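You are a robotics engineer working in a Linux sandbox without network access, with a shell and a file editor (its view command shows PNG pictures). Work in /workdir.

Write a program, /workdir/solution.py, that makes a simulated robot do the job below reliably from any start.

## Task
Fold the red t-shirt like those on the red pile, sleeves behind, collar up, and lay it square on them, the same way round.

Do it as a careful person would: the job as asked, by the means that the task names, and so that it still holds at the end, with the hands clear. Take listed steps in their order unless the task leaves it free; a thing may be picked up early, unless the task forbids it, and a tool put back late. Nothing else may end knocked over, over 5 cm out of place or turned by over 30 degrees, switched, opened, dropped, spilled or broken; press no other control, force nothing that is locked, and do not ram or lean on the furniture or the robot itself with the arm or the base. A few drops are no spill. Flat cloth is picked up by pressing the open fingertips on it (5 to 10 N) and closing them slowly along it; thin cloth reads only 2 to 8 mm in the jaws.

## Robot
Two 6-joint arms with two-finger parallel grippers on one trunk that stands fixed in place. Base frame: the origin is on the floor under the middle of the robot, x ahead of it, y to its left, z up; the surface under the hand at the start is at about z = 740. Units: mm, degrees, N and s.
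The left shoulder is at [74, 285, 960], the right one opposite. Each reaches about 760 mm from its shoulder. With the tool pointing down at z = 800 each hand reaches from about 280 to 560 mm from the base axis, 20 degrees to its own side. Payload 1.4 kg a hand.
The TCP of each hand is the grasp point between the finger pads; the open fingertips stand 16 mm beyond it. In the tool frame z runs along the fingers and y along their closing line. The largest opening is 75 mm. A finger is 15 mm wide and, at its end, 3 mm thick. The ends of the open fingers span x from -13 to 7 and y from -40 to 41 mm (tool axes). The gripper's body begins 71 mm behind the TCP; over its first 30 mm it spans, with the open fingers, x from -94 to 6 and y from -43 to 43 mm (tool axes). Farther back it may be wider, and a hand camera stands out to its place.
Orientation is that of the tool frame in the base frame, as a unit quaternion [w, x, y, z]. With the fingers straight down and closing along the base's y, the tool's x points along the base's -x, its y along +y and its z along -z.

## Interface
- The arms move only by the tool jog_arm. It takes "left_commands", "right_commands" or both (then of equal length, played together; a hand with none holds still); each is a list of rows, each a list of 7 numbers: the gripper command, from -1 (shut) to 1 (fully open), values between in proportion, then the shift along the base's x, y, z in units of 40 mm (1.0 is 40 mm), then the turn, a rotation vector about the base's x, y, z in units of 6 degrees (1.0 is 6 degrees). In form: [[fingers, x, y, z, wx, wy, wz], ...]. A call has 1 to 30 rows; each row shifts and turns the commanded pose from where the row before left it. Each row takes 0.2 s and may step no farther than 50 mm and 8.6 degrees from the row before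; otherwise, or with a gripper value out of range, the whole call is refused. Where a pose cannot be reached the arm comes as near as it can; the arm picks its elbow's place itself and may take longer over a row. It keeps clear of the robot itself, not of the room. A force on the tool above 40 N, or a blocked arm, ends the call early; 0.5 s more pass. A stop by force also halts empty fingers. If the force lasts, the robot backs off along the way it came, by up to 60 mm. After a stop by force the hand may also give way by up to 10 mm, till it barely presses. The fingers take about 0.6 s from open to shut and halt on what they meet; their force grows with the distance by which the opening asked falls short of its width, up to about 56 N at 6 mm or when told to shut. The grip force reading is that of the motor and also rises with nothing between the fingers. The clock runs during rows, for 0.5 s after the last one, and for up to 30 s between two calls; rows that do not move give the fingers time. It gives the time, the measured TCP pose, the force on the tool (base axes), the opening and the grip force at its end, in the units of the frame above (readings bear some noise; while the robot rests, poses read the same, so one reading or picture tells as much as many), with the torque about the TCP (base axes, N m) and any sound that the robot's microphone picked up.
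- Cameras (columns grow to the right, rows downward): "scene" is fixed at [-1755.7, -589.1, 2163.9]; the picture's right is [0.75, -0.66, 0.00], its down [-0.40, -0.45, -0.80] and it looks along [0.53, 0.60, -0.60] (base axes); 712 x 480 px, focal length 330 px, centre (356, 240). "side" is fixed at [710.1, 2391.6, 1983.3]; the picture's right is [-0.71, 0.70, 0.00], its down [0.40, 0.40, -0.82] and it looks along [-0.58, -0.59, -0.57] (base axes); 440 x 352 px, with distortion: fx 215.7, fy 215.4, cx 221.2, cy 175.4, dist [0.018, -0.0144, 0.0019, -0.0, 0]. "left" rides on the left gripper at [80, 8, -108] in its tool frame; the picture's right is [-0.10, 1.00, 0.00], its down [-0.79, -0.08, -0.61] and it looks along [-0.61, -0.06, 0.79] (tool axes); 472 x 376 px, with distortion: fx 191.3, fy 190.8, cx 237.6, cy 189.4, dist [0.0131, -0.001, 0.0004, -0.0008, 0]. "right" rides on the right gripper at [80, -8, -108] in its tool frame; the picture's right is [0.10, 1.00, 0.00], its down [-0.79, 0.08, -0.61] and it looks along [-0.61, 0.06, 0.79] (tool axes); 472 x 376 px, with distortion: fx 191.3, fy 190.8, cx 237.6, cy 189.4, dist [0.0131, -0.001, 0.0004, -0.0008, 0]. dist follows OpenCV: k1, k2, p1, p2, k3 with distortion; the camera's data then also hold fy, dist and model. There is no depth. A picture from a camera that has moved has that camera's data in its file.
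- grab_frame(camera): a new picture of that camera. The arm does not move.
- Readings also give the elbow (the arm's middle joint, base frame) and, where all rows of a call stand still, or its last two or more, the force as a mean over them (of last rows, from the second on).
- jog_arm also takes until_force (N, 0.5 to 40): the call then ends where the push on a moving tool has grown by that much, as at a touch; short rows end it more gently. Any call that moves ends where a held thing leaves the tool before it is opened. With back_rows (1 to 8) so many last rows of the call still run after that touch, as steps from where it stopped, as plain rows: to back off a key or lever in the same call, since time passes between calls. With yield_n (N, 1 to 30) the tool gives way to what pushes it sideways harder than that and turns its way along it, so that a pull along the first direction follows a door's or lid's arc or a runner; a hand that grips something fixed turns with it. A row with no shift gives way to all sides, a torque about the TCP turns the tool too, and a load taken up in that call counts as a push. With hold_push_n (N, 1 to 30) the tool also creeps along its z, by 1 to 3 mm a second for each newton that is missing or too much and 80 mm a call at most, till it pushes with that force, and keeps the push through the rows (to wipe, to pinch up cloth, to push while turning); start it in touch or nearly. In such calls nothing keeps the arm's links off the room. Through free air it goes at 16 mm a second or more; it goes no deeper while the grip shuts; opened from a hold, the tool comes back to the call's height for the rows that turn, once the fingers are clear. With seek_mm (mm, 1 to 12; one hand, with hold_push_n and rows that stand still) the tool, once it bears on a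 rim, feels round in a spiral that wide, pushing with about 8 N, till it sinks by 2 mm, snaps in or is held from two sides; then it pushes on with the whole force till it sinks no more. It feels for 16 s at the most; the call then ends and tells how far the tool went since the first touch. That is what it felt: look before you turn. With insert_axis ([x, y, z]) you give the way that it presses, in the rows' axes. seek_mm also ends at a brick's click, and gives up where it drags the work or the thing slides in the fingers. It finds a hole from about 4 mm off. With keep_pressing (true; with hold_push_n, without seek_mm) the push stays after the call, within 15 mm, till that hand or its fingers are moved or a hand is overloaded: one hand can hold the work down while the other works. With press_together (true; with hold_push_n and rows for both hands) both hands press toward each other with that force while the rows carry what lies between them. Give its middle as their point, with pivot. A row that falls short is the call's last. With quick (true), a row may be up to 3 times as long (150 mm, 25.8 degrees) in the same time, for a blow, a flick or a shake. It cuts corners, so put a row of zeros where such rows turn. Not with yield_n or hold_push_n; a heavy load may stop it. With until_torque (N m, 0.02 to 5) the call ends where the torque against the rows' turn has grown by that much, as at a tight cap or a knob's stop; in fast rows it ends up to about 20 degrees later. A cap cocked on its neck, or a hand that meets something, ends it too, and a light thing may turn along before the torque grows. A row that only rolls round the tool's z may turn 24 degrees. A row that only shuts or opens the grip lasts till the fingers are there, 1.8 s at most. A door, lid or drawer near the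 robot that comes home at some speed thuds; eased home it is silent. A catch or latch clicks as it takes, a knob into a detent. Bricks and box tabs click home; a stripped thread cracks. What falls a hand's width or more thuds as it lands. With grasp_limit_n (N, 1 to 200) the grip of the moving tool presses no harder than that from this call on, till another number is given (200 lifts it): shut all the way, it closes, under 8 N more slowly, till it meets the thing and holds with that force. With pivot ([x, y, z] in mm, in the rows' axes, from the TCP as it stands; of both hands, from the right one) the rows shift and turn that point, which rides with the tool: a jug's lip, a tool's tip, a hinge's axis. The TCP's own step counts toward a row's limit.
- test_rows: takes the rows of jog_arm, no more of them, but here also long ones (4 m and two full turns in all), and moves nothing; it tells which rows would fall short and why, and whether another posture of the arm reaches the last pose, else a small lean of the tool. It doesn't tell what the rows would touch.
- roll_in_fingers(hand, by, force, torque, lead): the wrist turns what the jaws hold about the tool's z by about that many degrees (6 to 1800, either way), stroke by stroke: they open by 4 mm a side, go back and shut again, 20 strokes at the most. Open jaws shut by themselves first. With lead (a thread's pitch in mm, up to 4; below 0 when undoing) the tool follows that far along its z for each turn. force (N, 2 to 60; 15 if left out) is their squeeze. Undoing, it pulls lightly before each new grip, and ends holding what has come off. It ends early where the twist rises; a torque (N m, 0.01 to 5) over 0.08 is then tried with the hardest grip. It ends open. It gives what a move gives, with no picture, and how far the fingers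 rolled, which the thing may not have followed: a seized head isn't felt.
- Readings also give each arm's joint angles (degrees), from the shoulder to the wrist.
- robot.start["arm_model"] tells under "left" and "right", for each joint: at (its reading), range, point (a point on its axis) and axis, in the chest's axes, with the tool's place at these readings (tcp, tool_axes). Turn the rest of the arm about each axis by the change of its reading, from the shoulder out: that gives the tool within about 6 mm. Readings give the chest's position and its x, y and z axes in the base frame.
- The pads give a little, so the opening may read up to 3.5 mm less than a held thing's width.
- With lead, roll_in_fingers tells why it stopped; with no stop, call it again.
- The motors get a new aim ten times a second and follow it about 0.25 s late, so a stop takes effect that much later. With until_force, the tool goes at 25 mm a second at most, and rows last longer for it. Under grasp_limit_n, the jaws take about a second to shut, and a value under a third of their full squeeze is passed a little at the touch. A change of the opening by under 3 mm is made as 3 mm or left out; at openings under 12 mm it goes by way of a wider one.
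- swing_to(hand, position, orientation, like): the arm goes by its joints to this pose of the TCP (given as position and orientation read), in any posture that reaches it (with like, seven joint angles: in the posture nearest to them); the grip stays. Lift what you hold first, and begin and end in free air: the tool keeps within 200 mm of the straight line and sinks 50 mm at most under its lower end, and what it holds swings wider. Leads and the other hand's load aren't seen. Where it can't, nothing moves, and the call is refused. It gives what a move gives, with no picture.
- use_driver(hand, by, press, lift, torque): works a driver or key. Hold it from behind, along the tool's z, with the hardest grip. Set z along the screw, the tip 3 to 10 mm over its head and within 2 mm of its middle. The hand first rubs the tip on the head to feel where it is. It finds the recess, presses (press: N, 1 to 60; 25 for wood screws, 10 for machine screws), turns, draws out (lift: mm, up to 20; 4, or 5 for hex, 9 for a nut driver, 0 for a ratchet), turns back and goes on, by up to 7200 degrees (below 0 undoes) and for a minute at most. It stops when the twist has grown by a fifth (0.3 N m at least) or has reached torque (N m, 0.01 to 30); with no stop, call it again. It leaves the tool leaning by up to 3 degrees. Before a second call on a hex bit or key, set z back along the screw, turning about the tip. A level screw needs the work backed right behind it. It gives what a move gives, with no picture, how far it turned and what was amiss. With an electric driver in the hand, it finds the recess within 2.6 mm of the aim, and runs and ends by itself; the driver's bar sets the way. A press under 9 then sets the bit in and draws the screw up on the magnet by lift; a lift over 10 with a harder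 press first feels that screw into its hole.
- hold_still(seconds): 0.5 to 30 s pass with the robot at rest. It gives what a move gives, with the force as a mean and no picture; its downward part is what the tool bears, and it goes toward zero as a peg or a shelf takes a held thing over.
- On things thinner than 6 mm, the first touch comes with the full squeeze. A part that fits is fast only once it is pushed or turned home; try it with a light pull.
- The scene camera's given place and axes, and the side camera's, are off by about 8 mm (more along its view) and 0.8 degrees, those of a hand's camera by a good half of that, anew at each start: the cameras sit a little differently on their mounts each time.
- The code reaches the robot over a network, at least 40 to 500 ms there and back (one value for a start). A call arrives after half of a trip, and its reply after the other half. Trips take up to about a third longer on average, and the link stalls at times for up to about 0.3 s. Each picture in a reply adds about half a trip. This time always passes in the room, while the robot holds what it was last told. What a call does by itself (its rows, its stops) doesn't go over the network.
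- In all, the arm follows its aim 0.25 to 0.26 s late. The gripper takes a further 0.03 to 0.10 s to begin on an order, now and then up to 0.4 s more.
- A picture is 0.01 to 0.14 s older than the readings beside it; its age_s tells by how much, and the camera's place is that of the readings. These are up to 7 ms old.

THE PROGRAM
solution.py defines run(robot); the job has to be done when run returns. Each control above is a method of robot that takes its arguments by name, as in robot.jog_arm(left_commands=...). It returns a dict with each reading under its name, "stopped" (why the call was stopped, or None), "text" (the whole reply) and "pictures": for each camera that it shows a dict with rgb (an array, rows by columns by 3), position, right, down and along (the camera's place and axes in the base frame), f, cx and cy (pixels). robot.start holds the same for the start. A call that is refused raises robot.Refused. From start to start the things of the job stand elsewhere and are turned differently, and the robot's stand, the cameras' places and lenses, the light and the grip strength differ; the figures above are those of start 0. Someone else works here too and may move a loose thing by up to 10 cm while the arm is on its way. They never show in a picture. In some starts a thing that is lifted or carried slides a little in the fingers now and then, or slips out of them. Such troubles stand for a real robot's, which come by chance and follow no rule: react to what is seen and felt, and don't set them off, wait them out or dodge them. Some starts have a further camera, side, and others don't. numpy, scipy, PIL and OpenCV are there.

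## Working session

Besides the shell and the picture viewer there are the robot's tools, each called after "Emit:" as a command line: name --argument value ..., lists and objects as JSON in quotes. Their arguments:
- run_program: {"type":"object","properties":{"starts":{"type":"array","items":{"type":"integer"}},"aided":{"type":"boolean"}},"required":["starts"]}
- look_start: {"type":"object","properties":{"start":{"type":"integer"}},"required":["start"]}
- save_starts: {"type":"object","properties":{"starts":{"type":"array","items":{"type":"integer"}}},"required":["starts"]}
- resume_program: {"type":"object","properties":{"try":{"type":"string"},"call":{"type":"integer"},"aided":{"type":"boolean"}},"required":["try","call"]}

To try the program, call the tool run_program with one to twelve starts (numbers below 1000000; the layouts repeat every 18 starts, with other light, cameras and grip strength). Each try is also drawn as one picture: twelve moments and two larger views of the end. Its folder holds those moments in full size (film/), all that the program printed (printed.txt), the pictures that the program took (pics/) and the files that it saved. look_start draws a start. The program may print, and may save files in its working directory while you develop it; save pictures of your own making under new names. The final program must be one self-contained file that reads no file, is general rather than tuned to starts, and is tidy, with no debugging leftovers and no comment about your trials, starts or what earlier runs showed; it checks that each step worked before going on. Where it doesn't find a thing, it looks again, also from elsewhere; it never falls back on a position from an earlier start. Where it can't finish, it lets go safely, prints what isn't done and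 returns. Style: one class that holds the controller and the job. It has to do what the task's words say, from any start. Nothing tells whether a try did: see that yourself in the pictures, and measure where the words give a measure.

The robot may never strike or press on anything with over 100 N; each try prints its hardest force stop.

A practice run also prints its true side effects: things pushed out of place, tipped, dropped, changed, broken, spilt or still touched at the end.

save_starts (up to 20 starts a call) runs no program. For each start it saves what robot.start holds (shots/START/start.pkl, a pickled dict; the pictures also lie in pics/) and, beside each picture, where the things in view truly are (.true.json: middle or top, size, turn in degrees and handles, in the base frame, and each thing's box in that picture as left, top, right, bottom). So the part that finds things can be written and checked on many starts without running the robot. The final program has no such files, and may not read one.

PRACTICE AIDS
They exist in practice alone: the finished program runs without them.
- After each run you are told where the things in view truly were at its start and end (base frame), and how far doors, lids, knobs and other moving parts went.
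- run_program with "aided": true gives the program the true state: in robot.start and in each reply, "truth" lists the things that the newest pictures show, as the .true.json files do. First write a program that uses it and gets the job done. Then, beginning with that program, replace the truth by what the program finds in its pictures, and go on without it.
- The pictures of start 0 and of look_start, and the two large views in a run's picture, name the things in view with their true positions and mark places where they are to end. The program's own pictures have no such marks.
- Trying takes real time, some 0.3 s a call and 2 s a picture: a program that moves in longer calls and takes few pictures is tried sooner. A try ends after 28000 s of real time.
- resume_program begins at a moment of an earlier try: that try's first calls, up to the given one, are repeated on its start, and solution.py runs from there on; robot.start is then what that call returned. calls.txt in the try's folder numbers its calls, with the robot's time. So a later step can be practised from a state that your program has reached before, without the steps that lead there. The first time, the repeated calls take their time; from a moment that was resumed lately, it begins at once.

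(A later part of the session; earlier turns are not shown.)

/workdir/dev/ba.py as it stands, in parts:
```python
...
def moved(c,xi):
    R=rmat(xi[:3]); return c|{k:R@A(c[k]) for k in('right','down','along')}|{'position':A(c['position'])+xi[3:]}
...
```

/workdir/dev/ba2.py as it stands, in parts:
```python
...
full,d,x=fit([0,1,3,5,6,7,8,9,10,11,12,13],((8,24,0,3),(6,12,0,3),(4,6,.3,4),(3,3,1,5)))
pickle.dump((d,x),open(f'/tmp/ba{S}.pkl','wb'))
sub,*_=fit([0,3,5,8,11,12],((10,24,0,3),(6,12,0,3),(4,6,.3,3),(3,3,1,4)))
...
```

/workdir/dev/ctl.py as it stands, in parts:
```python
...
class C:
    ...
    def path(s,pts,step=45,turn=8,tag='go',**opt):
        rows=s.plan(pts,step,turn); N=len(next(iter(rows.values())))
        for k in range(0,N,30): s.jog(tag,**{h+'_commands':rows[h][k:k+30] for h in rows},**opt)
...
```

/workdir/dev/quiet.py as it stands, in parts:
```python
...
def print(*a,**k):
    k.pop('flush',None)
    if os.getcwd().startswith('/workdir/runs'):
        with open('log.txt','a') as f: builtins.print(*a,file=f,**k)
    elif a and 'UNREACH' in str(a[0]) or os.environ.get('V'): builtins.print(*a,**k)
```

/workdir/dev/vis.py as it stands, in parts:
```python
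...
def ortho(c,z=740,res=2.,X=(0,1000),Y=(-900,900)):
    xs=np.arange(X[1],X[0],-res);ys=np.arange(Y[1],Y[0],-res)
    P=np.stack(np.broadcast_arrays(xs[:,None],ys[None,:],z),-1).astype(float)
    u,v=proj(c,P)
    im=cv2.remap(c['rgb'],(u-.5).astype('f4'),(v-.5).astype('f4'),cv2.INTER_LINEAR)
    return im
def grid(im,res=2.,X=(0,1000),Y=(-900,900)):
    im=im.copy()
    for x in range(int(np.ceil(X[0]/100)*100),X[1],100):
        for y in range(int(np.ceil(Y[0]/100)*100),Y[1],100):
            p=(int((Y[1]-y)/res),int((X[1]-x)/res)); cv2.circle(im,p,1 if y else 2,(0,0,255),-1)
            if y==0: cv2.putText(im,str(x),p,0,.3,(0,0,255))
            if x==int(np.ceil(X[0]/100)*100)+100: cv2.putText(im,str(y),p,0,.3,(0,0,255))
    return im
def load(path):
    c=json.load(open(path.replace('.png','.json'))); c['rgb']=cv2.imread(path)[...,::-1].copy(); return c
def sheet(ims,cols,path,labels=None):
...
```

View /workdir/start0/pics/000_scene.png

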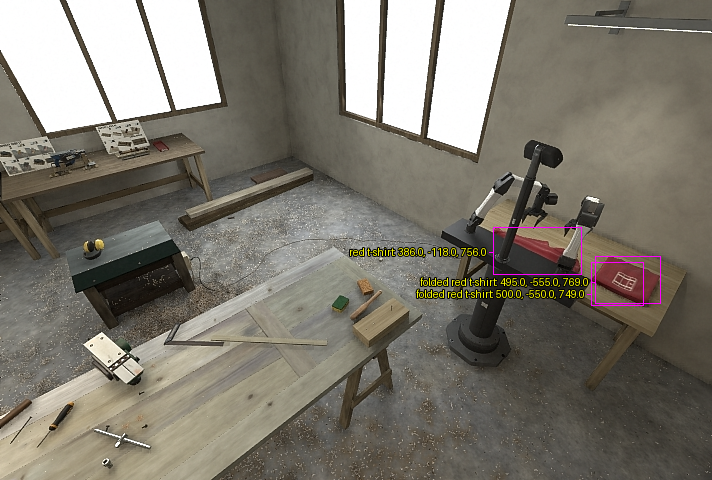

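View /workdir/start0/pics/000_right.png

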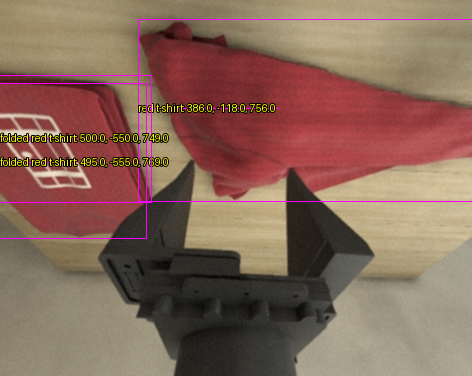

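```bash
cd /workdir/dev; ls ../runs/013_start3/pics/*.png | xargs -n1 basename | tr '\n' ' '; echo; cat ../runs/013_start3/log.txt | cut -c1-200 | head -70; python - <<'E'
from vis import *
ims=[];lab=[]
for d in sorted(glob.glob('/workdir/runs/013_*')):
    k=0
    for f in sorted(glob.glob(d+'/pics/*.png'))[4:]:
        c=json.load(open(f[:-4]+'.json'))
        if f[:-4].split('_')[-1]=='left' and c['position'][2]>1100:
            kw=dict(res=2.4,X=(150,850),Y=(-400,550)); ims.append(grid(ortho(load(f),748,**kw),**kw)); lab.append(d[14:]+' '+os.path.basename(f)[:-4]); k+=1
    print(d,k)
sheet(ims,5,'/workdir/v/a.png',lab)
E
```

```text
000_left.png 000_right.png 000_scene.png 000_side.png 001_scene.png 002_scene.png 011_left.png 014_left.png 028_left.png 029_right.png 031_left.png 032_right.png 043_scene.png 049_left.png 050_right.png 052_left.png 053_right.png 057_scene.png 062_left.png 063_right.png 066_left.png 067_right.png 
   truth [[[357 395 743] [524 67 742] [534 -62 741] [470 -138 741]] [263 -197 746] 0.32 799 [[536 -128 755] [367 403 747] [316 389 753] [274 -241 755]]]
   truth [[[357 395 743] [524 67 742] [534 -62 741] [470 -138 741]] [263 -197 746] 0.32 799 [[536 -128 755] [367 403 747] [316 389 753] [274 -241 755]]]
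above rt 3 t 2.8  l [355 378 827] e[1 1 1] F[-3 -2  0] w49.9 g0.1 r [508  66 830] e[ 2 -1  3] F[-7 -6 -1] w49.9 g0.0
pinch rt 42 t 7.3  l [354 377 756] e[ 0  0 13] F[-1  1 10] w4.0 g43.7 r [513  76 764] e[ 6  8 20] F[-3 -2  4] w2.4 g36.0
go rt 61 t 12.7  l [ 382  281 1443] e[ 2 -2 -7] F[3 0 6] w4.0 g43.0 r [ 383 -123 1443] e[ 3 -0 -7] F[-1  0 -2] w2.2 g36.2
go rt 62 t 19.2  l [ 701  283 1073] e[ 1  0 -7] F[-2  0 -2] w4.0 g43.5 r [ 699 -117 1078] e[-1  6 -2] F[-9 -2 -3] w2.2 g35.9
go rt 41 t 23.3  l [ 270   80 1042] e[-0  0  2] F[1 0 2] w74.8 g0.1 r [ 678 -198 1049] e[ -2   2 -11] F[ 1 -0  0] w2.2 g35.2
   truth [[[867 36 744] [697 -202 1033] [297 -144 768] [446 258 741]] [241 124 742] 0.67 1045 [[707 -201 1027] [877 40 742] [349 320 750] [263 -83 746]]]
above rt 16 t 25.2  l [295 -62 827] e[2 5 0] F[-4  6 -1] w39.6 g0.0
   truth [[[867 36 744] [697 -202 1033] [297 -144 768] [446 258 741]] [241 124 742] 0.67 1045 [[707 -201 1027] [877 40 742] [349 320 750] [263 -83 746]]]
pinch rt 43 t 29.7  l [296 -71 762] e[ 3 -3 20] F[0 0 7] w2.4 g48.1
go rt 47 t 34.1  l [ 332  303 1281] e[ 2  3 -9] F[ 1 -1 -1] w2.2 g48.2 r [ 329 -250 1287] e[-1 -1 -3] F[1 1 3] w2.2 g36.1
spread rt 9 t 34.9  l [ 332  331 1282] e[ 2  1 -8] F[-0  0 -2] w2.2 g49.1 r [ 329 -250 1287] e[-1 -0 -3] F[-0  1 -1] w2.2 g36.0
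spread rt 7 t 35.7  l [ 333  342 1282] e[ 3 -2 -8] F[ 0 -2 -3] w2.2 g48.7 r [ 329 -249 1287] e[-1  1 -3] F[-0  1 -1] w2.2 g36.3
spread rt 6 t 36.5  l [ 334  354 1282] e[ 4 -4 -8] F[-0 -4 -2] w2.2 g47.9 r [ 328 -247 1288] e[-2  3 -2] F[-0  1  0] w2.2 g36.1
spread rt 6 t 37.3  l [ 335  365 1282] e[ 5 -7 -8] F[-1 -4  1] w2.2 g48.6 r [ 326 -244 1288] e[-4  6 -2] F[0 3 0] w2.2 g35.6
go rt 66 t 44.2  l [689 350 795] e[-1 -9 23] F[-9 -0  2] w2.2 g48.5 r [ 689 -241  794] e[-1  9 22] F[-8  1  1] w2.2 g35.3
go rt 9 t 45.0  l [691 350 777] e[ 1 -9  5] F[ 1 -1  1] w2.2 g47.9 r [ 690 -241  775] e[-0  9  3] F[-1  0  2] w2.2 g35.4
release rt 18 t 47.2  l [670 356 862] e[-1 -0 -3] F[ 3 -0 -2] w24.2 g0.0 r [ 669 -250  859] e[-2  2 -6] F[-7  0 -1] w24.2 g0.1
go rt 4 t 50.8  l [ 302  224 1074] e[ 2  4 -2] F[0 1 1] w45.1 g0.0 r [ 300  -81 1072] e[-0 -1 -4] F[-1  0 -0] w46.0 g0.0
   truth [[[277 -201 742] [715 -233 753] [559 283 757] [290 271 741]] [551 419 742] 0.82 778 [[252 -203 743] [732 -235 742] [696 402 755] [280 338 749]]]
   frame [551. 419. 740.] 85.27523841396163 677.8465903137671
above rt 4 t 54.1  l [409 388 826] e[ 0 -2  0] F[-0  0 -1] w39.2 g0.1 r [ 358 -191  829] e[-2  1  2] F[-1  0  2] w40.0 g0.1
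   truth [[[277 -201 742] [715 -233 753] [559 283 757] [290 271 741]] [551 419 742] 0.82 778 [[252 -203 743] [732 -235 742] [696 402 755] [280 338 749]]]
pinch rt 28 t 57.8  l [412 390 755] e[ 4 -1 13] F[-2 -1  7] w2.6 g52.9 r [ 365 -190  758] e[ 5  2 16] F[-1  2 12] w2.0 g54.4
go rt 39 t 61.4  l [ 597  326 1219] e[ -3   1 -11] F[-6 -1 -5] w2.4 g51.9 r [ 597 -246 1219] e[ -3   4 -11] F[-3 -1 -3] w2.0 g55.6
spread rt 6 t 62.1  l [ 599  332 1220] e[ -1  -2 -10] F[-4 -1 -4] w2.4 g51.6 r [ 597 -246 1220] e[ -3   4 -10] F[-2 -1 -3] w2.0 g55.7
spread rt 5 t 62.9  l [ 599  344 1220] e[ -1  -1 -10] F[2 0 2] w2.4 g51.5 r [ 598 -246 1222] e[-2  4 -8] F[-2  0 -3] w2.0 g55.6
spread rt 7 t 63.7  l [ 598  352 1220] e[ -2  -3 -10] F[-6 -2 -6] w2.4 g51.7 r [ 598 -246 1222] e[-2  4 -8] F[-1  0 -2] w2.0 g55.5
spread rt 6 t 64.5  l [ 598  362 1221] e[-2 -3 -9] F[-6 -3 -7] w2.4 g51.6 r [ 598 -246 1222] e[-2  4 -8] F[-2 -0 -2] w2.0 g55.4
spread rt 6 t 65.2  l [ 599  369 1222] e[-1 -6 -8] F[-1 -1 -4] w2.4 g52.0 r [ 598 -246 1222] e[-2  4 -8] F[-1  0 -2] w2.0 g55.8
spread rt 6 t 66.0  l [ 599  376 1223] e[-1 -8 -7] F[-3 -4 -4] w2.4 g51.8 r [ 598 -245 1222] e[-2  5 -8] F[-2  0 -3] w2.0 g55.5
   truth [[[613 -228 1085] [613 -174 879] [688 262 775] [589 298 1018]] [618 415 1096] 0.18 1227 [[627 -262 1200] [639 433 1027] [625 432 1036] [602 -263 1208]]]
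go rt 52 t 72.0  l [269 370 770] e[ 4 -1  3] F[ 2 -1  3] w2.4 g51.2 r [ 270 -245  768] e[5 5 1] F[ 1 -0  2] w2.0 g55.5
release rt 16 t 74.4  l [253 366 864] e[ 1 -0  0] F[ 1 -2 -3] w24.4 g0.1 r [ 251 -250  859] e[-1  3 -5] F[-0 -1 -1] w24.0 g0.0
go rt 3 t 77.5  l [ 301  220 1076] e[1 0 1] F[-2  2 -4] w45.3 g0.1 r [ 302  -82 1074] e[ 2 -2 -1] F[-2 -2 -3] w45.1 g0.1
   truth [[[397 -237 742] [613 -182 744] [683 244 742] [447 290 744]] [405 411 742] 0.7 792 [[272 -256 755] [662 -156 743] [677 310 750] [271 380 765]]]
   frame [405. 411. 740.] 88.64154146819257 628.4210372035615
above rt 3 t 80.9  l [544 366 828] e[ 0 -1  2] F[-9 -1 -0] w39.4 g0.0 r [ 528 -164  827] e[-3 -0  1] F[-9 -3 -1] w38.9 g0.1
   truth [[[397 -237 742] [613 -182 744] [683 244 742] [447 290 744]] [405 411 742] 0.7 792 [[272 -256 755] [662 -156 743] [677 310 750] [271 380 765]]]
pinch rt 23 t 84.9  l [548 369 756] e[ 4  1 14] F[3 1 4] w2.2 g58.1 r [ 536 -163  760] e[ 4  1 17] F[-0 -0  5] w3.3 g50.6
go rt 26 t 88.0  l [ 339  380 1008] e[ 0  2 -2] F[1 0 1] w2.2 g57.7 r [ 330 -162 1010] e[ 4  3 -1] F[ 0  1 -0] w3.3 g50.0
   truth [[[345 -220 869] [366 -189 921] [375 316 801] [454 285 742]] [324 410 851] 0.23 1005 [[319 -257 750] [336 -246 762] [335 413 965] [275 386 762]]]
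go rt 33 t 91.7  l [541 376 768] e[-3  2  0] F[-9 -1  2] w2.2 g58.4 r [ 529 -167  770] e[-2  3  2] F[-5 -1  0] w3.3 g50.8
release rt 24 t 94.9  l [544 376 866] e[-1  2 -2] F[-9 -2 -1] w24.2 g0.0 r [ 532 -170  862] e[ 0  0 -6] F[ 1  1 -0] w24.2 g0.0
go rt 4 t 98.1  l [ 302  222 1072] e[ 2  2 -4] F[-1  1 -2] w45.3 g0.1 r [ 301  -78 1074] e[ 1  2 -2] F[ 1 -0  0] w45.1 g0.0
   truth [[[415 -226 742] [471 -191 742] [374 310 750] [457 284 741]] [401 413 742] 0.47 784 [[311 -259 744] [528 -223 742] [550 391 759] [286 385 762]]]
   frame [401. 413. 740.] 93.86608124062414 622.9175306571489
above rt 3 t 101.3  l [300  62 829] e[1 2 1] F[-1  0  1] w39.4 g0.1 r [535  79 822] e[-2  2 -5] F[-0 -1 -0] w39.2 g0.2
   truth [[[415 -226 742] [471 -191 742] [374 310 750] [457 284 741]] [401 413 742] 0.47 784 [[311 -259 744] [528 -223 742] [550 391 759] [286 385 762]]]
pinch rt 2 t 102.5  l [302  61 780] e[ 3  0 36] F[0 1 1] w39.4 g0.0 r [537  82 764] e[-0  5 21] F[0 0 1] w39.2 g0.0
   NOTE ["left hand out of reach, approached as far as the arm can: row 2 (row 2: the arm would meet the robot's body; short by 13.0 mm and 0.0 degrees)"] [46.5, 24.7, 0.0, 123.5, 17.5, 104.2, 44.7] [
SHORT
/workdir/runs/013_start10 4
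/workdir/runs/013_start12 2
/workdir/runs/013_start3 4
/workdir/runs/013_start8 4
```

View /workdir/v/a.png

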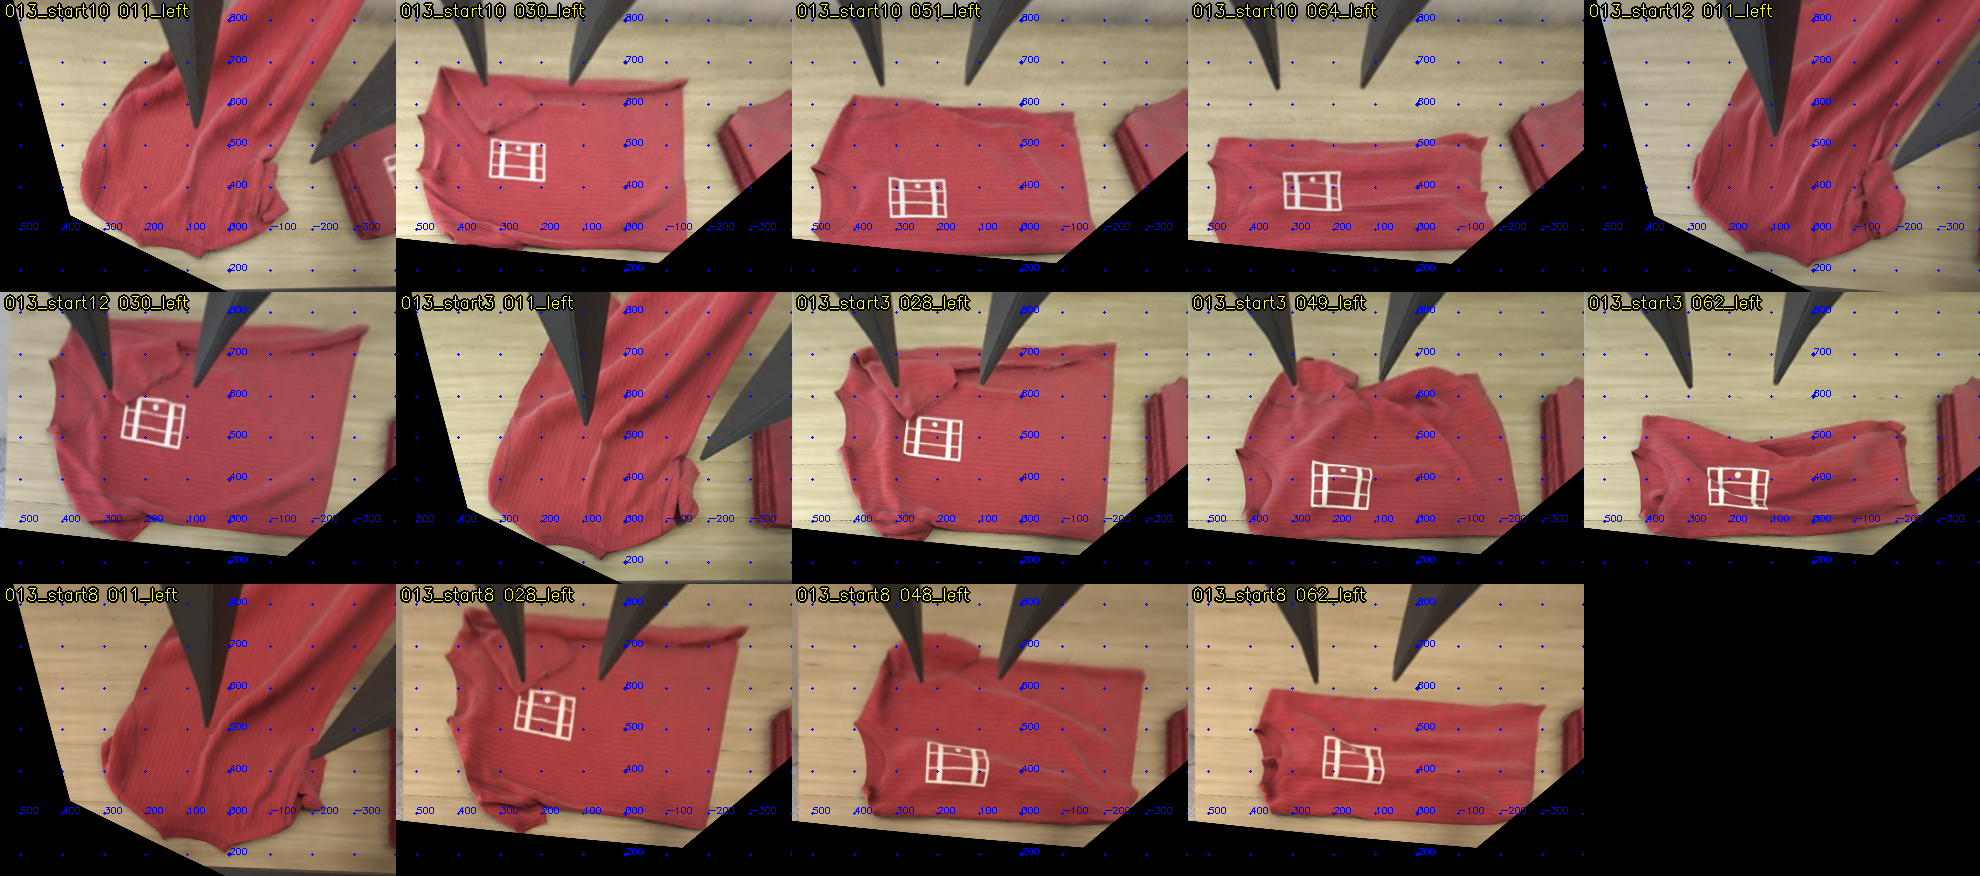

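```bash
cd /workdir/runs; for d in 005_start3 006_start3 007_start3 008_start3 009_start3 010_start3 011_start3 012_start0 014_start3; do echo "=========== $d"; awk '/^def (job|run)\(/{p=1} p' $d/solution.py | tail -32 | cut -c1-260; done | head -220
```

```text
=========== 005_start3
def run(robot):
    c=C(robot); y=round(c.last['left_position'][1])
    if y==29:
        c.go(right=([480,-740,850],auto('right',[480,-740,756],0),-1))
        r=c.grab('right','scene'); print(r['truth'])
        c.go(right=([480,-740,760],None)); c.go(step=10,right=([480,-670,760],None)); r=c.grab('right','scene'); print(r['truth'])
        c.go(right=([480,-740,850],None))
        c.pinch(right=([500,-500],0),z=779); c.go(right=(c.cmd['right'][0]+60*Z,None)); r=c.grab('right','scene'); print(r['truth'])
        return
    hang(c)
    if y==138:
        c.path([bar(c,[470,0,1330],-15),bar(c,[480,-50,1150],-45),bar(c,[450,0,1000],-70),bar(c,[430,150,880],-85),bar(c,[430,370,790],-90)])
    elif y==152:
        c.path([bar(c,[230,30,1420],0),bar(c,[330,30,1250],0),bar(c,[500,30,1050],0),bar(c,[690,30,830],0)])
    else:
        c.path([bar(c,[330,150,1350],-20),bar(c,[380,250,1200],-60),bar(c,[420,200,1000],-80),bar(c,[430,50,880],-85),bar(c,[440,-130,790],-85)])
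    c.grab('scene')
    c.release(*H); c.survey()
=========== 006_start3
def run(robot):
    c=C(robot); y=round(c.last['left_position'][1])
    if y==29:
        c.go(right=([480,-740,850],auto('right',[480,-740,756],0),-1))
        r=c.grab('right','scene'); print(r['truth'])
        c.go(right=([480,-740,760],None)); c.go(step=10,right=([480,-670,760],None)); r=c.grab('right','scene'); print(r['truth'])
        c.go(right=([480,-740,850],None))
        c.pinch(right=([500,-500],0),z=779); c.go(right=(c.cmd['right'][0]+60*Z,None)); r=c.grab('right','scene'); print(r['truth'])
        return
    c.path([dict(left=([420,230,1050],0),right=([420,-130,1050],0)),dict(left=([400,230,1430],tool(0,100)),right=([400,-175,1430],tool(0,100)))])
    if y==138:
        c.path([bar(c,[470,0,1330],-15),bar(c,[480,-50,1150],-45),bar(c,[450,0,1000],-70),bar(c,[430,150,880],-85),bar(c,[430,370,790],-90)])
    elif y==152:
        c.path([bar(c,[230,30,1420],0),bar(c,[330,30,1250],0),bar(c,[500,30,1050],0),bar(c,[690,30,830],0)])
    else:
        c.path([bar(c,[330,150,1350],-20),bar(c,[380,250,1200],-60),bar(c,[420,200,1000],-80),bar(c,[430,50,880],-85),bar(c,[440,-130,790],-85)])

=========== 007_start3
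def run(robot):
    c=C(robot); y=round(c.last['left_position'][1])
    hang(c)
    if y==138:
        c.path([bar([290,50,1420],0,R=(0,100)),bar([300,50,1330],0,R=(0,80)),bar([430,50,1150],0,R=(0,60)),bar([690,50,850],0,R=(0,50)),bar([700,50,790],0,R=(0,50))])
        c.grab('scene'); c.release(*H); c.survey()
    elif y==152:
        c.path([bar([330,50,1440],0,R=(0,100))])
        c.path([bar([490,50,1400],0,R=(0,90),n=3),bar([300,50,1400],0,R=(0,90),n=3),bar([300,50,1150],0,R=(0,70),n=2),bar([560,50,900],0,R=(0,60),n=3),bar([700,50,790],0,R=(0,50),n=3)],step=140,turn=24,quick=True)
        c.grab('scene')
        c.path([bar([700,50,860],0,300,R=(0,50)),bar([700,50,775],0,150,R=(0,50))])
        c.release(*H); c.survey()
    else:
        c.path([bar([290,50,1430],0,R=(0,100))])
        c.path([bar([560,50,1350],0,R=(0,90),n=2),bar([640,50,1200],0,R=(0,70),n=2),bar([450,50,1000],0,R=(0,45),n=2)],step=145,turn=24,quick=True)
        c.grab('scene')
        c.path([bar([230,50,790],0,R=(0,0))])
        c.release(*H); c.survey()
=========== 008_start3
def run(robot):
    c=C(robot); y=round(c.last['left_position'][1])
    hang(c)
    x0={138:210,152:240,140:210,29:190}[y]
    c.path([bar([x0,80,1450],0,R=(0,105),step=30),{'n':3},bar([x0+10,80,1400],0,R=(0,95),step=25),bar([x0+130,80,1300],0,R=(0,80),step=35),bar([x0+290,80,1180],0,R=(0,70),step=35),bar([690,80,1080],0,R=(0,60),step=35)])
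    c.grab('scene')
    c.path([dict(left=(None,None,0.2)),{'n':2},dict(left=([560,300,1130],(0,50)),right=([680,-200,1060],(0,60))),dict(left=([270,80,1040],(-20,10),1))])
    c.grab('left','scene')
    nk=A(c.T['neck']); s=nk+[35,-165,0]
    c.pinch(left=(s,-60),w=50,look=True)
    c.path([dict(left=(s+[30,40,150],-40)),dict(left=([380,200,1150],(0,60)),right=([480,-220,1200],(0,70))),bar([330,70,1380],0,560,R=(0,95))])
    c.grab('scene','left','right')
    for k in range(7):
        c.path([bar([330,70,1380],0,580+k*15,R=(0,95))],tag='spread')
        if (c.pose('left')[0]-c.cmd['left'][0])[1]-(c.pose('right')[0]-c.cmd['right'][0])[1]<-12: break
    w=(c.pose('left')[0]-c.pose('right')[0])[1]
    c.grab('scene','side','left','right')
    c.path([bar([190,70,1390],0,w,R=(0,100),step=30),{'n':3},bar([200,70,1340],0,w,R=(0,90),step=25),bar([330,70,1200],0,w,R=(0,70),step=35),bar([560,70,950],0,w,R=(0,50),step=35),bar([690,70,770],0,w,R=(0,40),step=35)])
    c.release(*H); c.survey()
=========== 009_start3
def job(c):
    hang(c)
    x0=240
    c.path([bar([x0,80,1450],0,R=(None,100),step=30),{'n':2},bar([x0+5,80,1400],0,R=(None,90),step=25),bar([x0+120,80,1300],0,R=(None,80),step=35),bar([x0+280,80,1180],0,R=(None,70),step=35),bar([700,80,1080],0,R=(None,60),step=35)])
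    c.path([dict(left=(None,None,0.2)),{'n':2},dict(left=([560,300,1130],(0,50)),right=([680,-200,1060],(0,60))),dict(left=([270,80,1040],(-20,10),1))])
    c.grab('left')
    nk=A(c.T['neck']) if c.T['lies_open']>.4 else A([230,110,742]); s=nk+[28,-175,0]
    c.pinch(left=(s,-60),w=50,look=True)
    c.path([dict(left=(s+[30,40,150],-40)),dict(left=([380,200,1150],(0,60)),right=([480,-220,1200],(0,70))),bar([330,70,1330],0,560,R=(None,85))])
    w=taut(c,[330,70,1330],585,(None,85))
    c.grab('scene')
    c.path([bar([215,70,1290],0,w,R=(None,72),step=30),{'n':3},bar([215,70,1215],0,w,R=(None,60),step=25),bar([330,70,1110],0,w,R=(None,50),step=35),bar([560,70,910],0,w,R=(None,45),step=35),bar([705,70,795],0,w,R=(None,45),step=35),bar([705,70,770],0,w,R=(Non
    c.release(*H); c.survey()
def run(robot):
    try: job(C(robot))
    except Short: print('SHORT')
=========== 010_start3
def job(c):
    y=round(c.last['left_position'][1]); a,yaw,tilt={138:(110,0,0),29:(70,0,0),149:(110,-60,0),140:(70,-60,50)}[y]
    hang(c)
    x0=240
    c.path([bar([x0,80,1450],0,R=(None,100),step=30),{'n':2},bar([x0+5,80,1400],0,R=(None,90),step=25),bar([x0+120,80,1300],0,R=(None,80),step=35),bar([x0+280,80,1180],0,R=(None,70),step=35),bar([700,80,1080],0,R=(None,60),step=35)])
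    c.path([dict(left=(None,None,0.2)),{'n':2},dict(left=([560,300,1130],(0,50)),right=([680,-200,1060],(0,60))),dict(left=([270,80,1040],(-20,10),1))])
    c.grab('left')
    nk=A(c.T['neck']) if c.T['lies_open']>.4 else A([230,110,742]); s=nk+[14+(150-a)*.2,a-155,0]
    c.pinch(left=(s,yaw),w=40,look=True)
    d=a+tilt
    def P(x,z,w,pit,dx=0,dz=d,**kw): return dict(left=([x-dx,w-200,z-dz],(None,pit-15)),right=([x,-200,z],(None,pit)))|kw
    c.path([dict(left=(s+[30,40,150],-40)),dict(left=([380,200,1100],(0,50)),right=([480,-220,1200],(0,70))),P(330,1330,560,80)])
    for k in range(9):
        c.path([P(330,1330,575+k*14,80)],tag='spread')
        if (c.pose('left')[0]-c.cmd['left'][0]-c.pose('right')[0]+c.cmd['right'][0])[1]<-11: break
    w=(c.pose('left')[0]-c.pose('right')[0])[1]
    c.grab('scene','side')
    c.path([P(225,1290,w,70,step=30),{'n':3},P(225,1205,w,58,step=25),P(340,1110,w,50,step=35),P(570,920,w,40,step=35),P(710,795,w,45,dx=a,dz=0,step=35),P(710,772,w,45,dx=a,dz=0)])
    c.release(*H); c.survey()
def run(robot):
    try: job(C(robot))
    except Short: print('SHORT')
=========== 011_start3
def run(robot):
    try: job(C(robot))
    except Short: print('SHORT')
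def first(c):
    hang(c)
    x0=240
    c.path([bar([x0,80,1450],0,R=(None,100),step=30),{'n':2},bar([x0+5,80,1400],0,R=(None,90),step=25),bar([x0+120,80,1300],0,R=(None,80),step=35),bar([x0+280,80,1180],0,R=(None,70),step=35),bar([700,80,1080],0,R=(None,60),step=35)])
    c.path([dict(left=(None,None,0.2)),{'n':2},dict(left=([560,300,1130],(0,50)),right=([680,-200,1060],(0,60))),dict(left=([270,80,1040],(-20,10),1))])
def job(c):
    yp,yl,yr={0:(0,-90,-75),3:(45,-45,-60),8:(0,-90,-20),12:(0,-20,-75)}[START]
    if 'start' not in os.getcwd(): first(c)
    c.grab('left')
    nk=A(c.T['neck']) if c.T['lies_open']>.4 else A([230,110,742]); s=nk+[52,-192,0]
    c.pinch(left=(s,yp),w=40,look=True)
    def P(x,z,w,pit,**kw): return dict(left=([x,w-215,z],(yl,pit)),right=([x,-215,z],(yr,pit)))|kw
    c.path([dict(left=(s+[30,40,150],yp-20)),dict(left=([380,200,1100],((yp+yl)/2-15,40)),right=([480,-220,1150],(yr/2,55))),P(330,1290,550,65)])
    for k in range(9):
        c.path([P(330,1290,570+k*14,65)],tag='spread')
        if (c.pose('left')[0]-c.cmd['left'][0]-c.pose('right')[0]+c.cmd['right'][0])[1]<-11: break
    w=(c.pose('left')[0]-c.pose('right')[0])[1]
    c.grab('scene','side')
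    c.path([P(235,1290,w,60,step=30),{'n':3},P(235,1205,w,50,step=25),P(340,1110,w,40,step=35),P(560,910,w,35,step=35),P(690,795,w,40,step=35),P(690,772,w,40)])
    c.release(*H); c.survey()
=========== 012_start0
def run(robot):
    try: job(C(robot))
    except Short: print('SHORT')
def first(c):
    hang(c)
    x0=240
    c.path([bar([x0,80,1450],0,R=(None,100),step=30),{'n':2},bar([x0+5,80,1400],0,R=(None,90),step=25),bar([x0+120,80,1300],0,R=(None,80),step=35),bar([x0+280,80,1180],0,R=(None,70),step=35),bar([700,80,1080],0,R=(None,60),step=35)])
    c.path([dict(left=(None,None,0.2)),{'n':2},dict(left=([560,300,1130],(0,50)),right=([680,-200,1060],(0,60))),dict(left=([270,80,1040],(-20,10),1))])
def job(c):
    yp,yl,yr={0:(0,-90,-75),3:(45,-45,-60),8:(0,-90,-20),12:(0,-20,-75)}[START]
    if 'start' not in os.getcwd(): first(c)
    c.grab('left')
    nk=A(c.T['neck']) if c.T['lies_open']>.4 else A([230,110,742]); s=nk+[52,-192,0]
    c.pinch(left=(s,yp),w=40,look=True)
    def P(x,z,w,pit,**kw): return dict(left=([x,w-215,z],(yl,pit)),right=([x,-215,z],(yr,pit)))|kw
    c.path([dict(left=(s+[30,40,150],yp-20)),dict(left=([380,200,1100],((yp+yl)/2-15,40)),right=([480,-220,1150],(yr/2,55))),P(330,1290,550,65)])
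    for k in range(9):
        c.path([P(330,1290,570+k*14,65)],tag='spread')
        if (c.pose('left')[0]-c.cmd['left'][0]-c.pose('right')[0]+c.cmd['right'][0])[1]<-11: break
    w=(c.pose('left')[0]-c.pose('right')[0])[1]
    c.grab('scene','side')
    c.path([P(235,1290,w,60,step=30),{'n':3},P(235,1205,w,50,step=25),P(340,1110,w,40,step=35),P(560,910,w,35,step=35),P(690,795,w,40,step=35),P(690,772,w,40)])
    c.release(*H); c.survey()
=========== 014_start3
    letgo(c)
def letgo(c,w=24):
    c.path([{h:(*c.cmd[h],w/37.5-1) for h in H},{'n':2},{h:(c.cmd[h][0]-30*c.cmd[h][1][:,2],None) for h in H}|{'step':20},{h:(c.cmd[h][0]-30*c.cmd[h][1][:,2]+70*Z,None) for h in H}],tag='release')
def look(c,y=90):
    c.go(left=([300,y+150,1075],tool(0,8),.2),right=([300,y-150,1075],tool(0,8),.2)); c.grab('left','right')
def frame(c,side):
    nk=A(c.T['neck']); k=A(c.T['own_corners'])
    if 'start' not in os.getcwd(): nk=A([{-1:520,1:400,0:400}[side],440,742]); k=A([[nk[0]-222,-210,742],[nk[0]+222,-210,742]])
    d=nk-(k[0] if side<0 else k[1] if side>0 else (k[0]+k[1])/2); a=np.arctan2(d[1],d[0])-side*np.arcsin(222/np.hypot(*d[:2]))
    u=A([np.cos(a),np.sin(a),0]); v=A([u[1],-u[0],0]); nk[2]=740
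    print('   frame',nk,np.degrees(a),np.hypot(*d[:2]))
    return nk,u,v,d@u
def probe(c,**t):
    kw={}
    for h,(p,R) in t.items():
        p0,R0=c.cmd[h]; kw[h+'_commands']=[[0,*((A(p)-p0)/40),*(np.degrees(rvec(R@R0.T))/6)]]
    s=c.r.test_rows(**kw)['text']
    return '.' if 'every row' in s else 'A' if 'other arm' in s else 'B' if 'body' in s else 'R'
def job(c):
    c.go(left=([280,200,880],0,0),right=([480,-150,880],(0,10),0))
    for name,Rl,yr in (('plain',tool(0),0),('side10',tool(0,10,-90),0),('side25',tool(0,25,-90),0),('fwd12',tool(0,12,0),0),('yr20',tool(0),20),('yl15yr15',tool(15),15)):
        print(name)
        for x in (380,410,440):
            out=''
            for y in (0,40,80,120,160):
                pr,Rr=c.level('right',A([x+120,y,740]),yr)
                out+=probe(c,left=([x-120,y,745],Rl),right=(pr-10*Z,Rr))
            print('  ',x,out)
    c.go(left=([280,200,880],0,0),right=([280,-200,880],0,0))
    for yaw in (0,90,-90):
      for pit in (0,15,30,45):
        print('near',yaw,pit,[''.join(probe(c,left=([x,y,760],tool(yaw,pit,head('left',[x,y])))) for x in (190,210,230,250,270,290)) for y in (100,200,400)])
```

```bash
cd /workdir/dev; python - <<'E'
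from ba import *
ims=[];lab=[]
for S in (3,9,12,7):
    d,x=pickle.load(open(f'/tmp/ba{S}.pkl','rb'))
    T=[t for e in d for t in e[5] if 'neck' in t][0]
    print(S,T['own_corners'],T['neck'],[ (k,e[0][0],np.round(e[3]).tolist()) for k,e in enumerate(d)][:8])
    for k in (1,5):
        c=moved(d[k][1],x[k]); kw=dict(res=1.0,X=(150,700),Y=(-450,450)); im=ortho(c,755,**kw)
        im=np.clip(im.astype(float)*1.25,0,255).astype('u1')
        for p,n in zip(T['own_corners']+[T['neck']],['hL','hR','cR','cL','nk']):
            q=(int(450-p[1]),int(700-p[0])); cv2.circle(im,q,3,(0,0,255),-1); cv2.putText(im,n,q,0,.5,(0,0,255))
        ims.append(im); lab.append(f'{S} {k}')
sheet(ims,2,'/workdir/v/a.png',lab)
E
```

```text
3 [[357.0, 395.0, 743.0], [524.0, 67.0, 742.0], [534.0, -62.0, 741.0], [470.0, -138.0, 741.0]] [263.0, -197.0, 746.0] [(0, 'l', [278.0, 280.0, 1063.0]), (1, 'r', [278.0, -120.0, 1064.0]), (2, 'l', [214.0, 280.0, 1019.0]), (3, 'r', [216.0, -122.0, 1022.0]), (4, 'l', [401.0, 278.0, 1108.0]), (5, 'r', [402.0, -119.0, 1111.0]), (6, 'l', [279.0, 134.0, 1066.0]), (7, 'r', [278.0, -403.0, 1065.0])]
9 [[562.0, 346.0, 743.0], [637.0, -15.0, 742.0], [613.0, -142.0, 741.0], [531.0, -199.0, 741.0]] [316.0, -201.0, 746.0] [(0, 'l', [280.0, 281.0, 1062.0]), (1, 'r', [280.0, -120.0, 1064.0]), (2, 'l', [216.0, 280.0, 1020.0]), (3, 'r', [216.0, -121.0, 1021.0]), (4, 'l', [399.0, 279.0, 1109.0]), (5, 'r', [399.0, -119.0, 1111.0]), (6, 'l', [279.0, 131.0, 1066.0]), (7, 'r', [280.0, -400.0, 1065.0])]
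12 [[419.0, 350.0, 743.0], [539.0, 2.0, 742.0], [531.0, -127.0, 741.0], [457.0, -194.0, 741.0]] [244.0, -224.0, 746.0] [(0, 'l', [280.0, 280.0, 1064.0]), (1, 'r', [280.0, -120.0, 1063.0]), (2, 'l', [215.0, 280.0, 1020.0]), (3, 'r', [216.0, -121.0, 1020.0]), (4, 'l', [398.0, 278.0, 1108.0]), (5, 'r', [398.0, -119.0, 1110.0]), (6, 'l', [280.0, 130.0, 1064.0]), (7, 'r', [280.0, -400.0, 1064.0])]
7 [[461.0, 505.0, 743.0], [600.0, 163.0, 742.0], [599.0, 34.0, 741.0], [529.0, -36.0, 741.0]] [317.0, -78.0, 746.0] [(0, 'l', [279.0, 281.0, 1064.0]), (1, 'r', [281.0, -122.0, 1064.0]), (2, 'l', [216.0, 280.0, 1019.0]), (3, 'r', [216.0, -123.0, 1021.0]), (4, 'l', [399.0, 277.0, 1108.0]), (5, 'r', [399.0, -121.0, 1112.0]), (6, 'l', [280.0, 131.0, 1067.0]), (7, 'r', [276.0, -401.0, 1065.0])]
```

View /workdir/v/a.png

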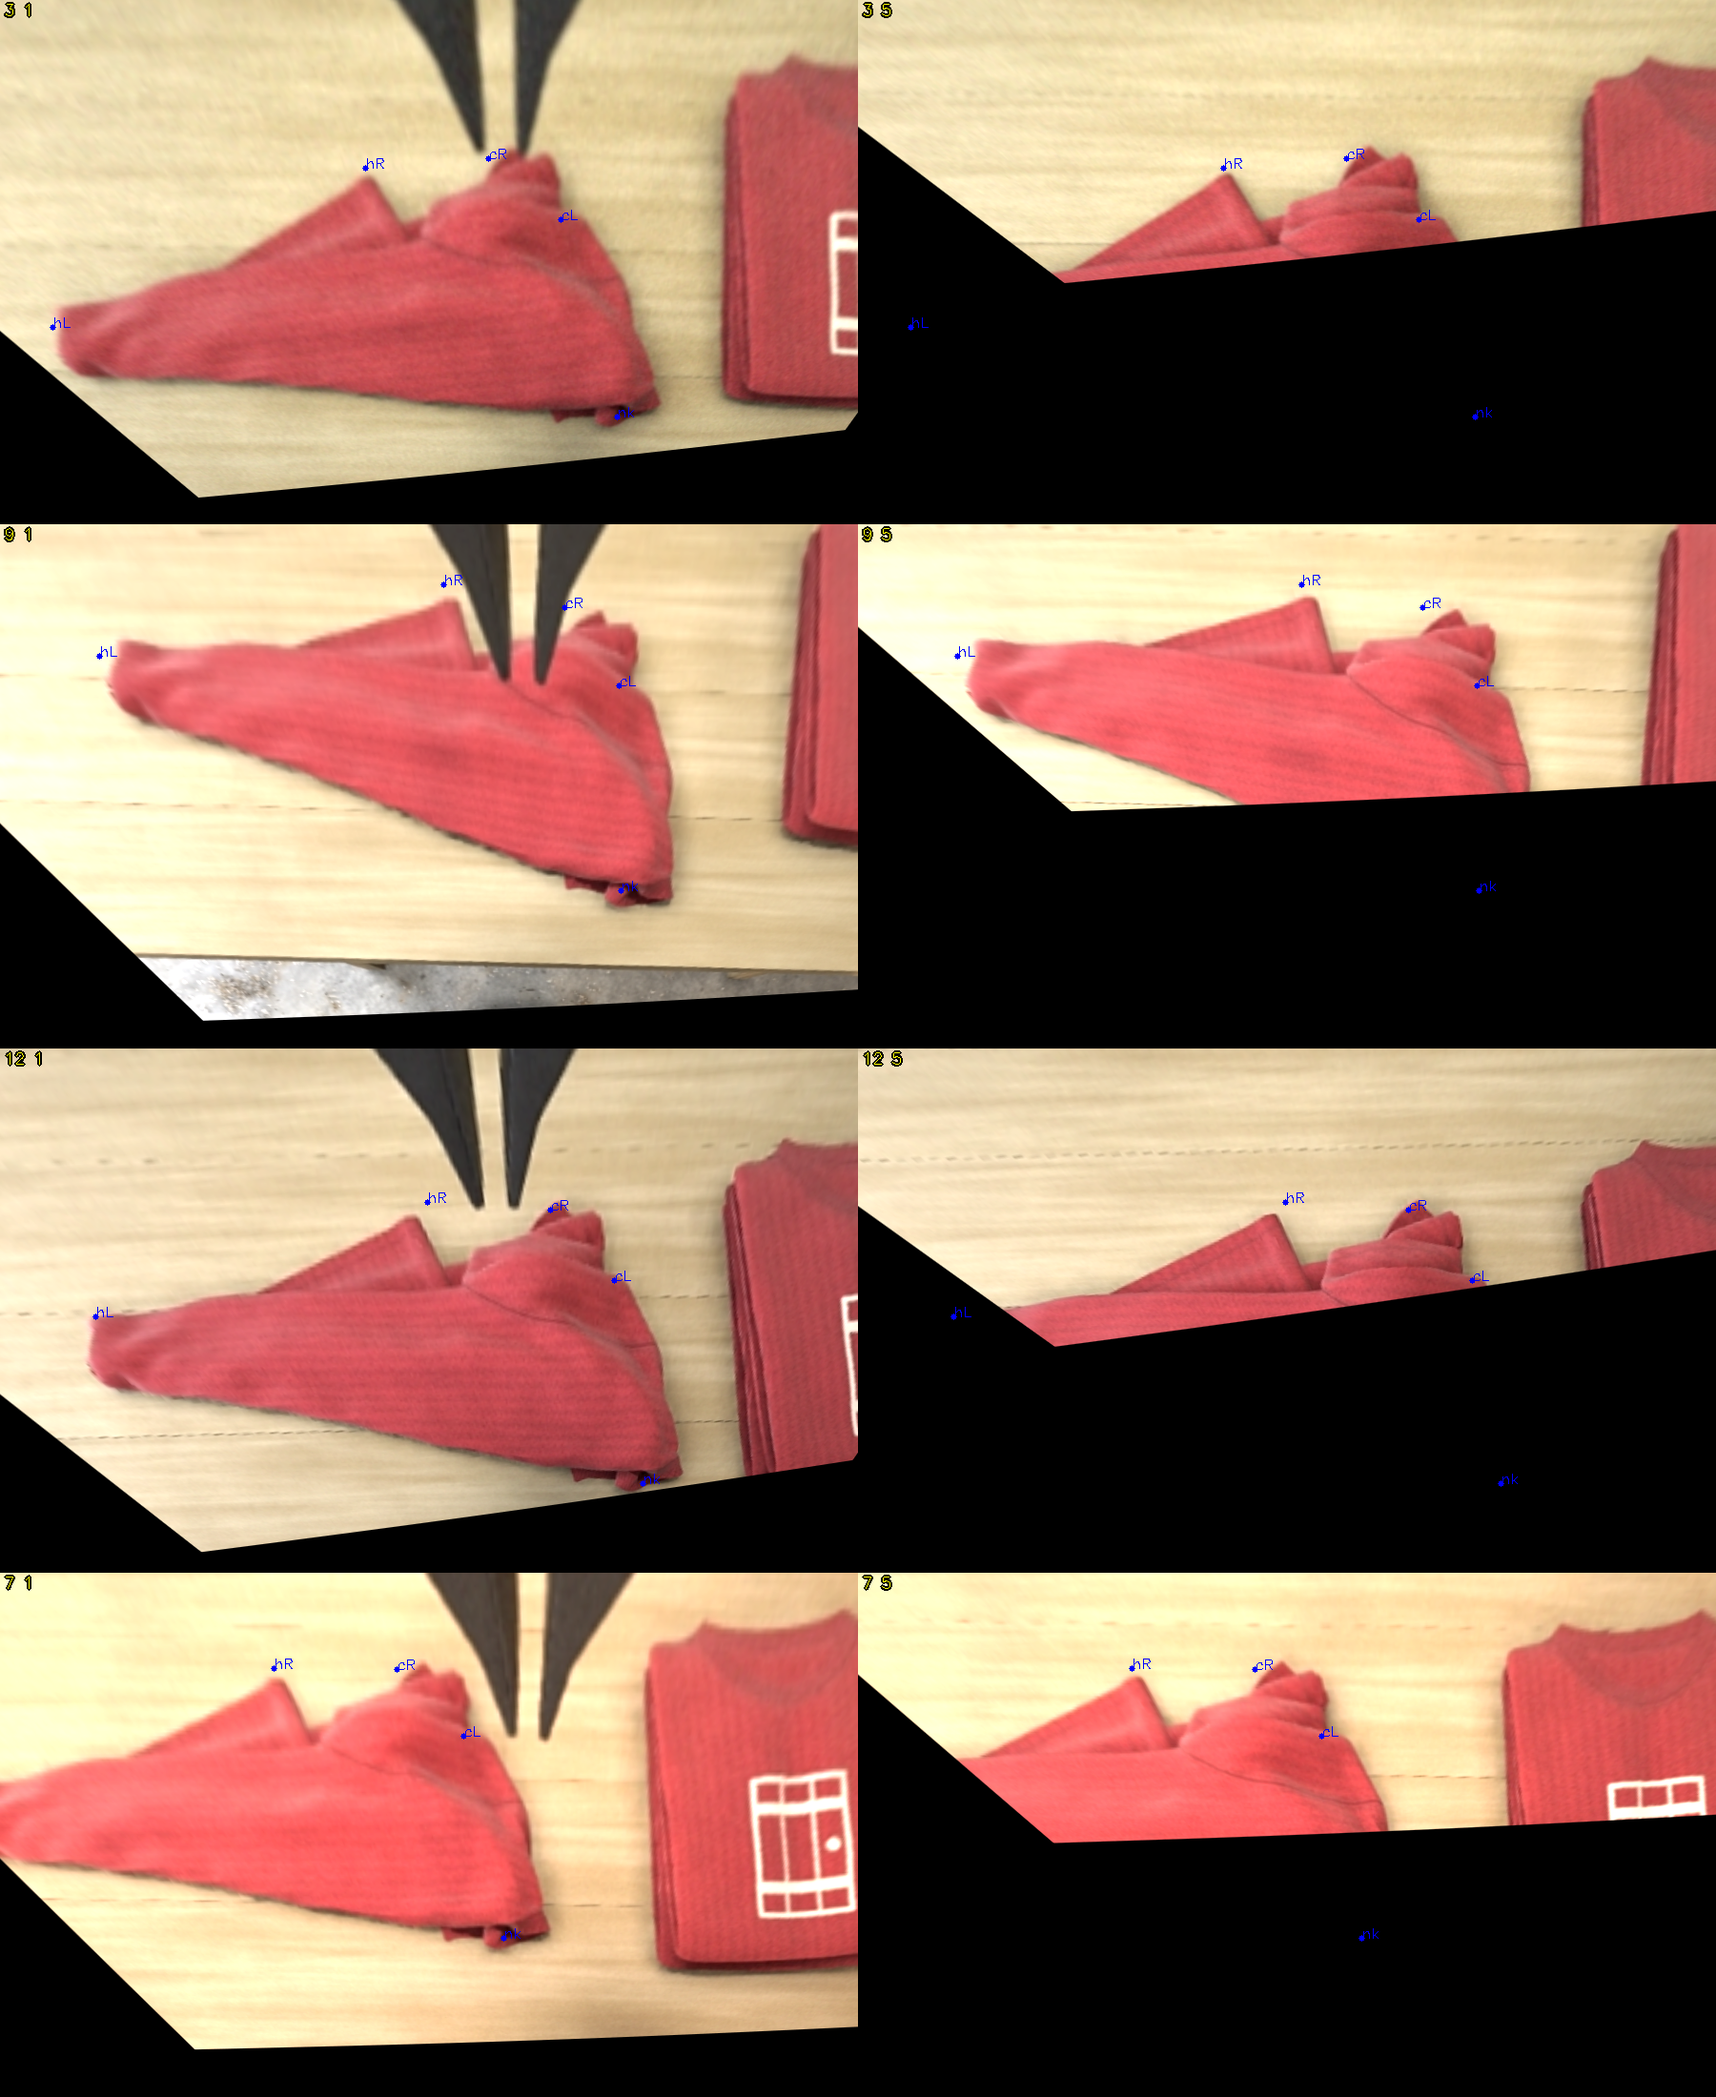

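```bash
cd /workdir/dev; python - <<'E'
from vis import *
ims=[];lab=[]
for d in sorted(glob.glob('/workdir/runs/009_*')):
    fs=[f for f in sorted(glob.glob(d+'/pics/*.png'))[4:] if 'left' in f]
    kw=dict(res=1.15,X=(170,600),Y=(-170,400)); ims.append(grid(ortho(load(fs[0]),746,**kw),**kw)); lab.append(d[14:])
for d in sorted(glob.glob('/workdir/runs/007_*')):
    fs=[f for f in sorted(glob.glob(d+'/pics/*.png'))[4:] if 'left' in f]
    kw=dict(res=1.8,X=(130,800),Y=(-400,490)); ims.append(grid(ortho(load(fs[0]),746,**kw),**kw)); lab.append(d[14:])
sheet(ims,4,'/workdir/v/a.png',lab)
E
```

```text
(no output)
```

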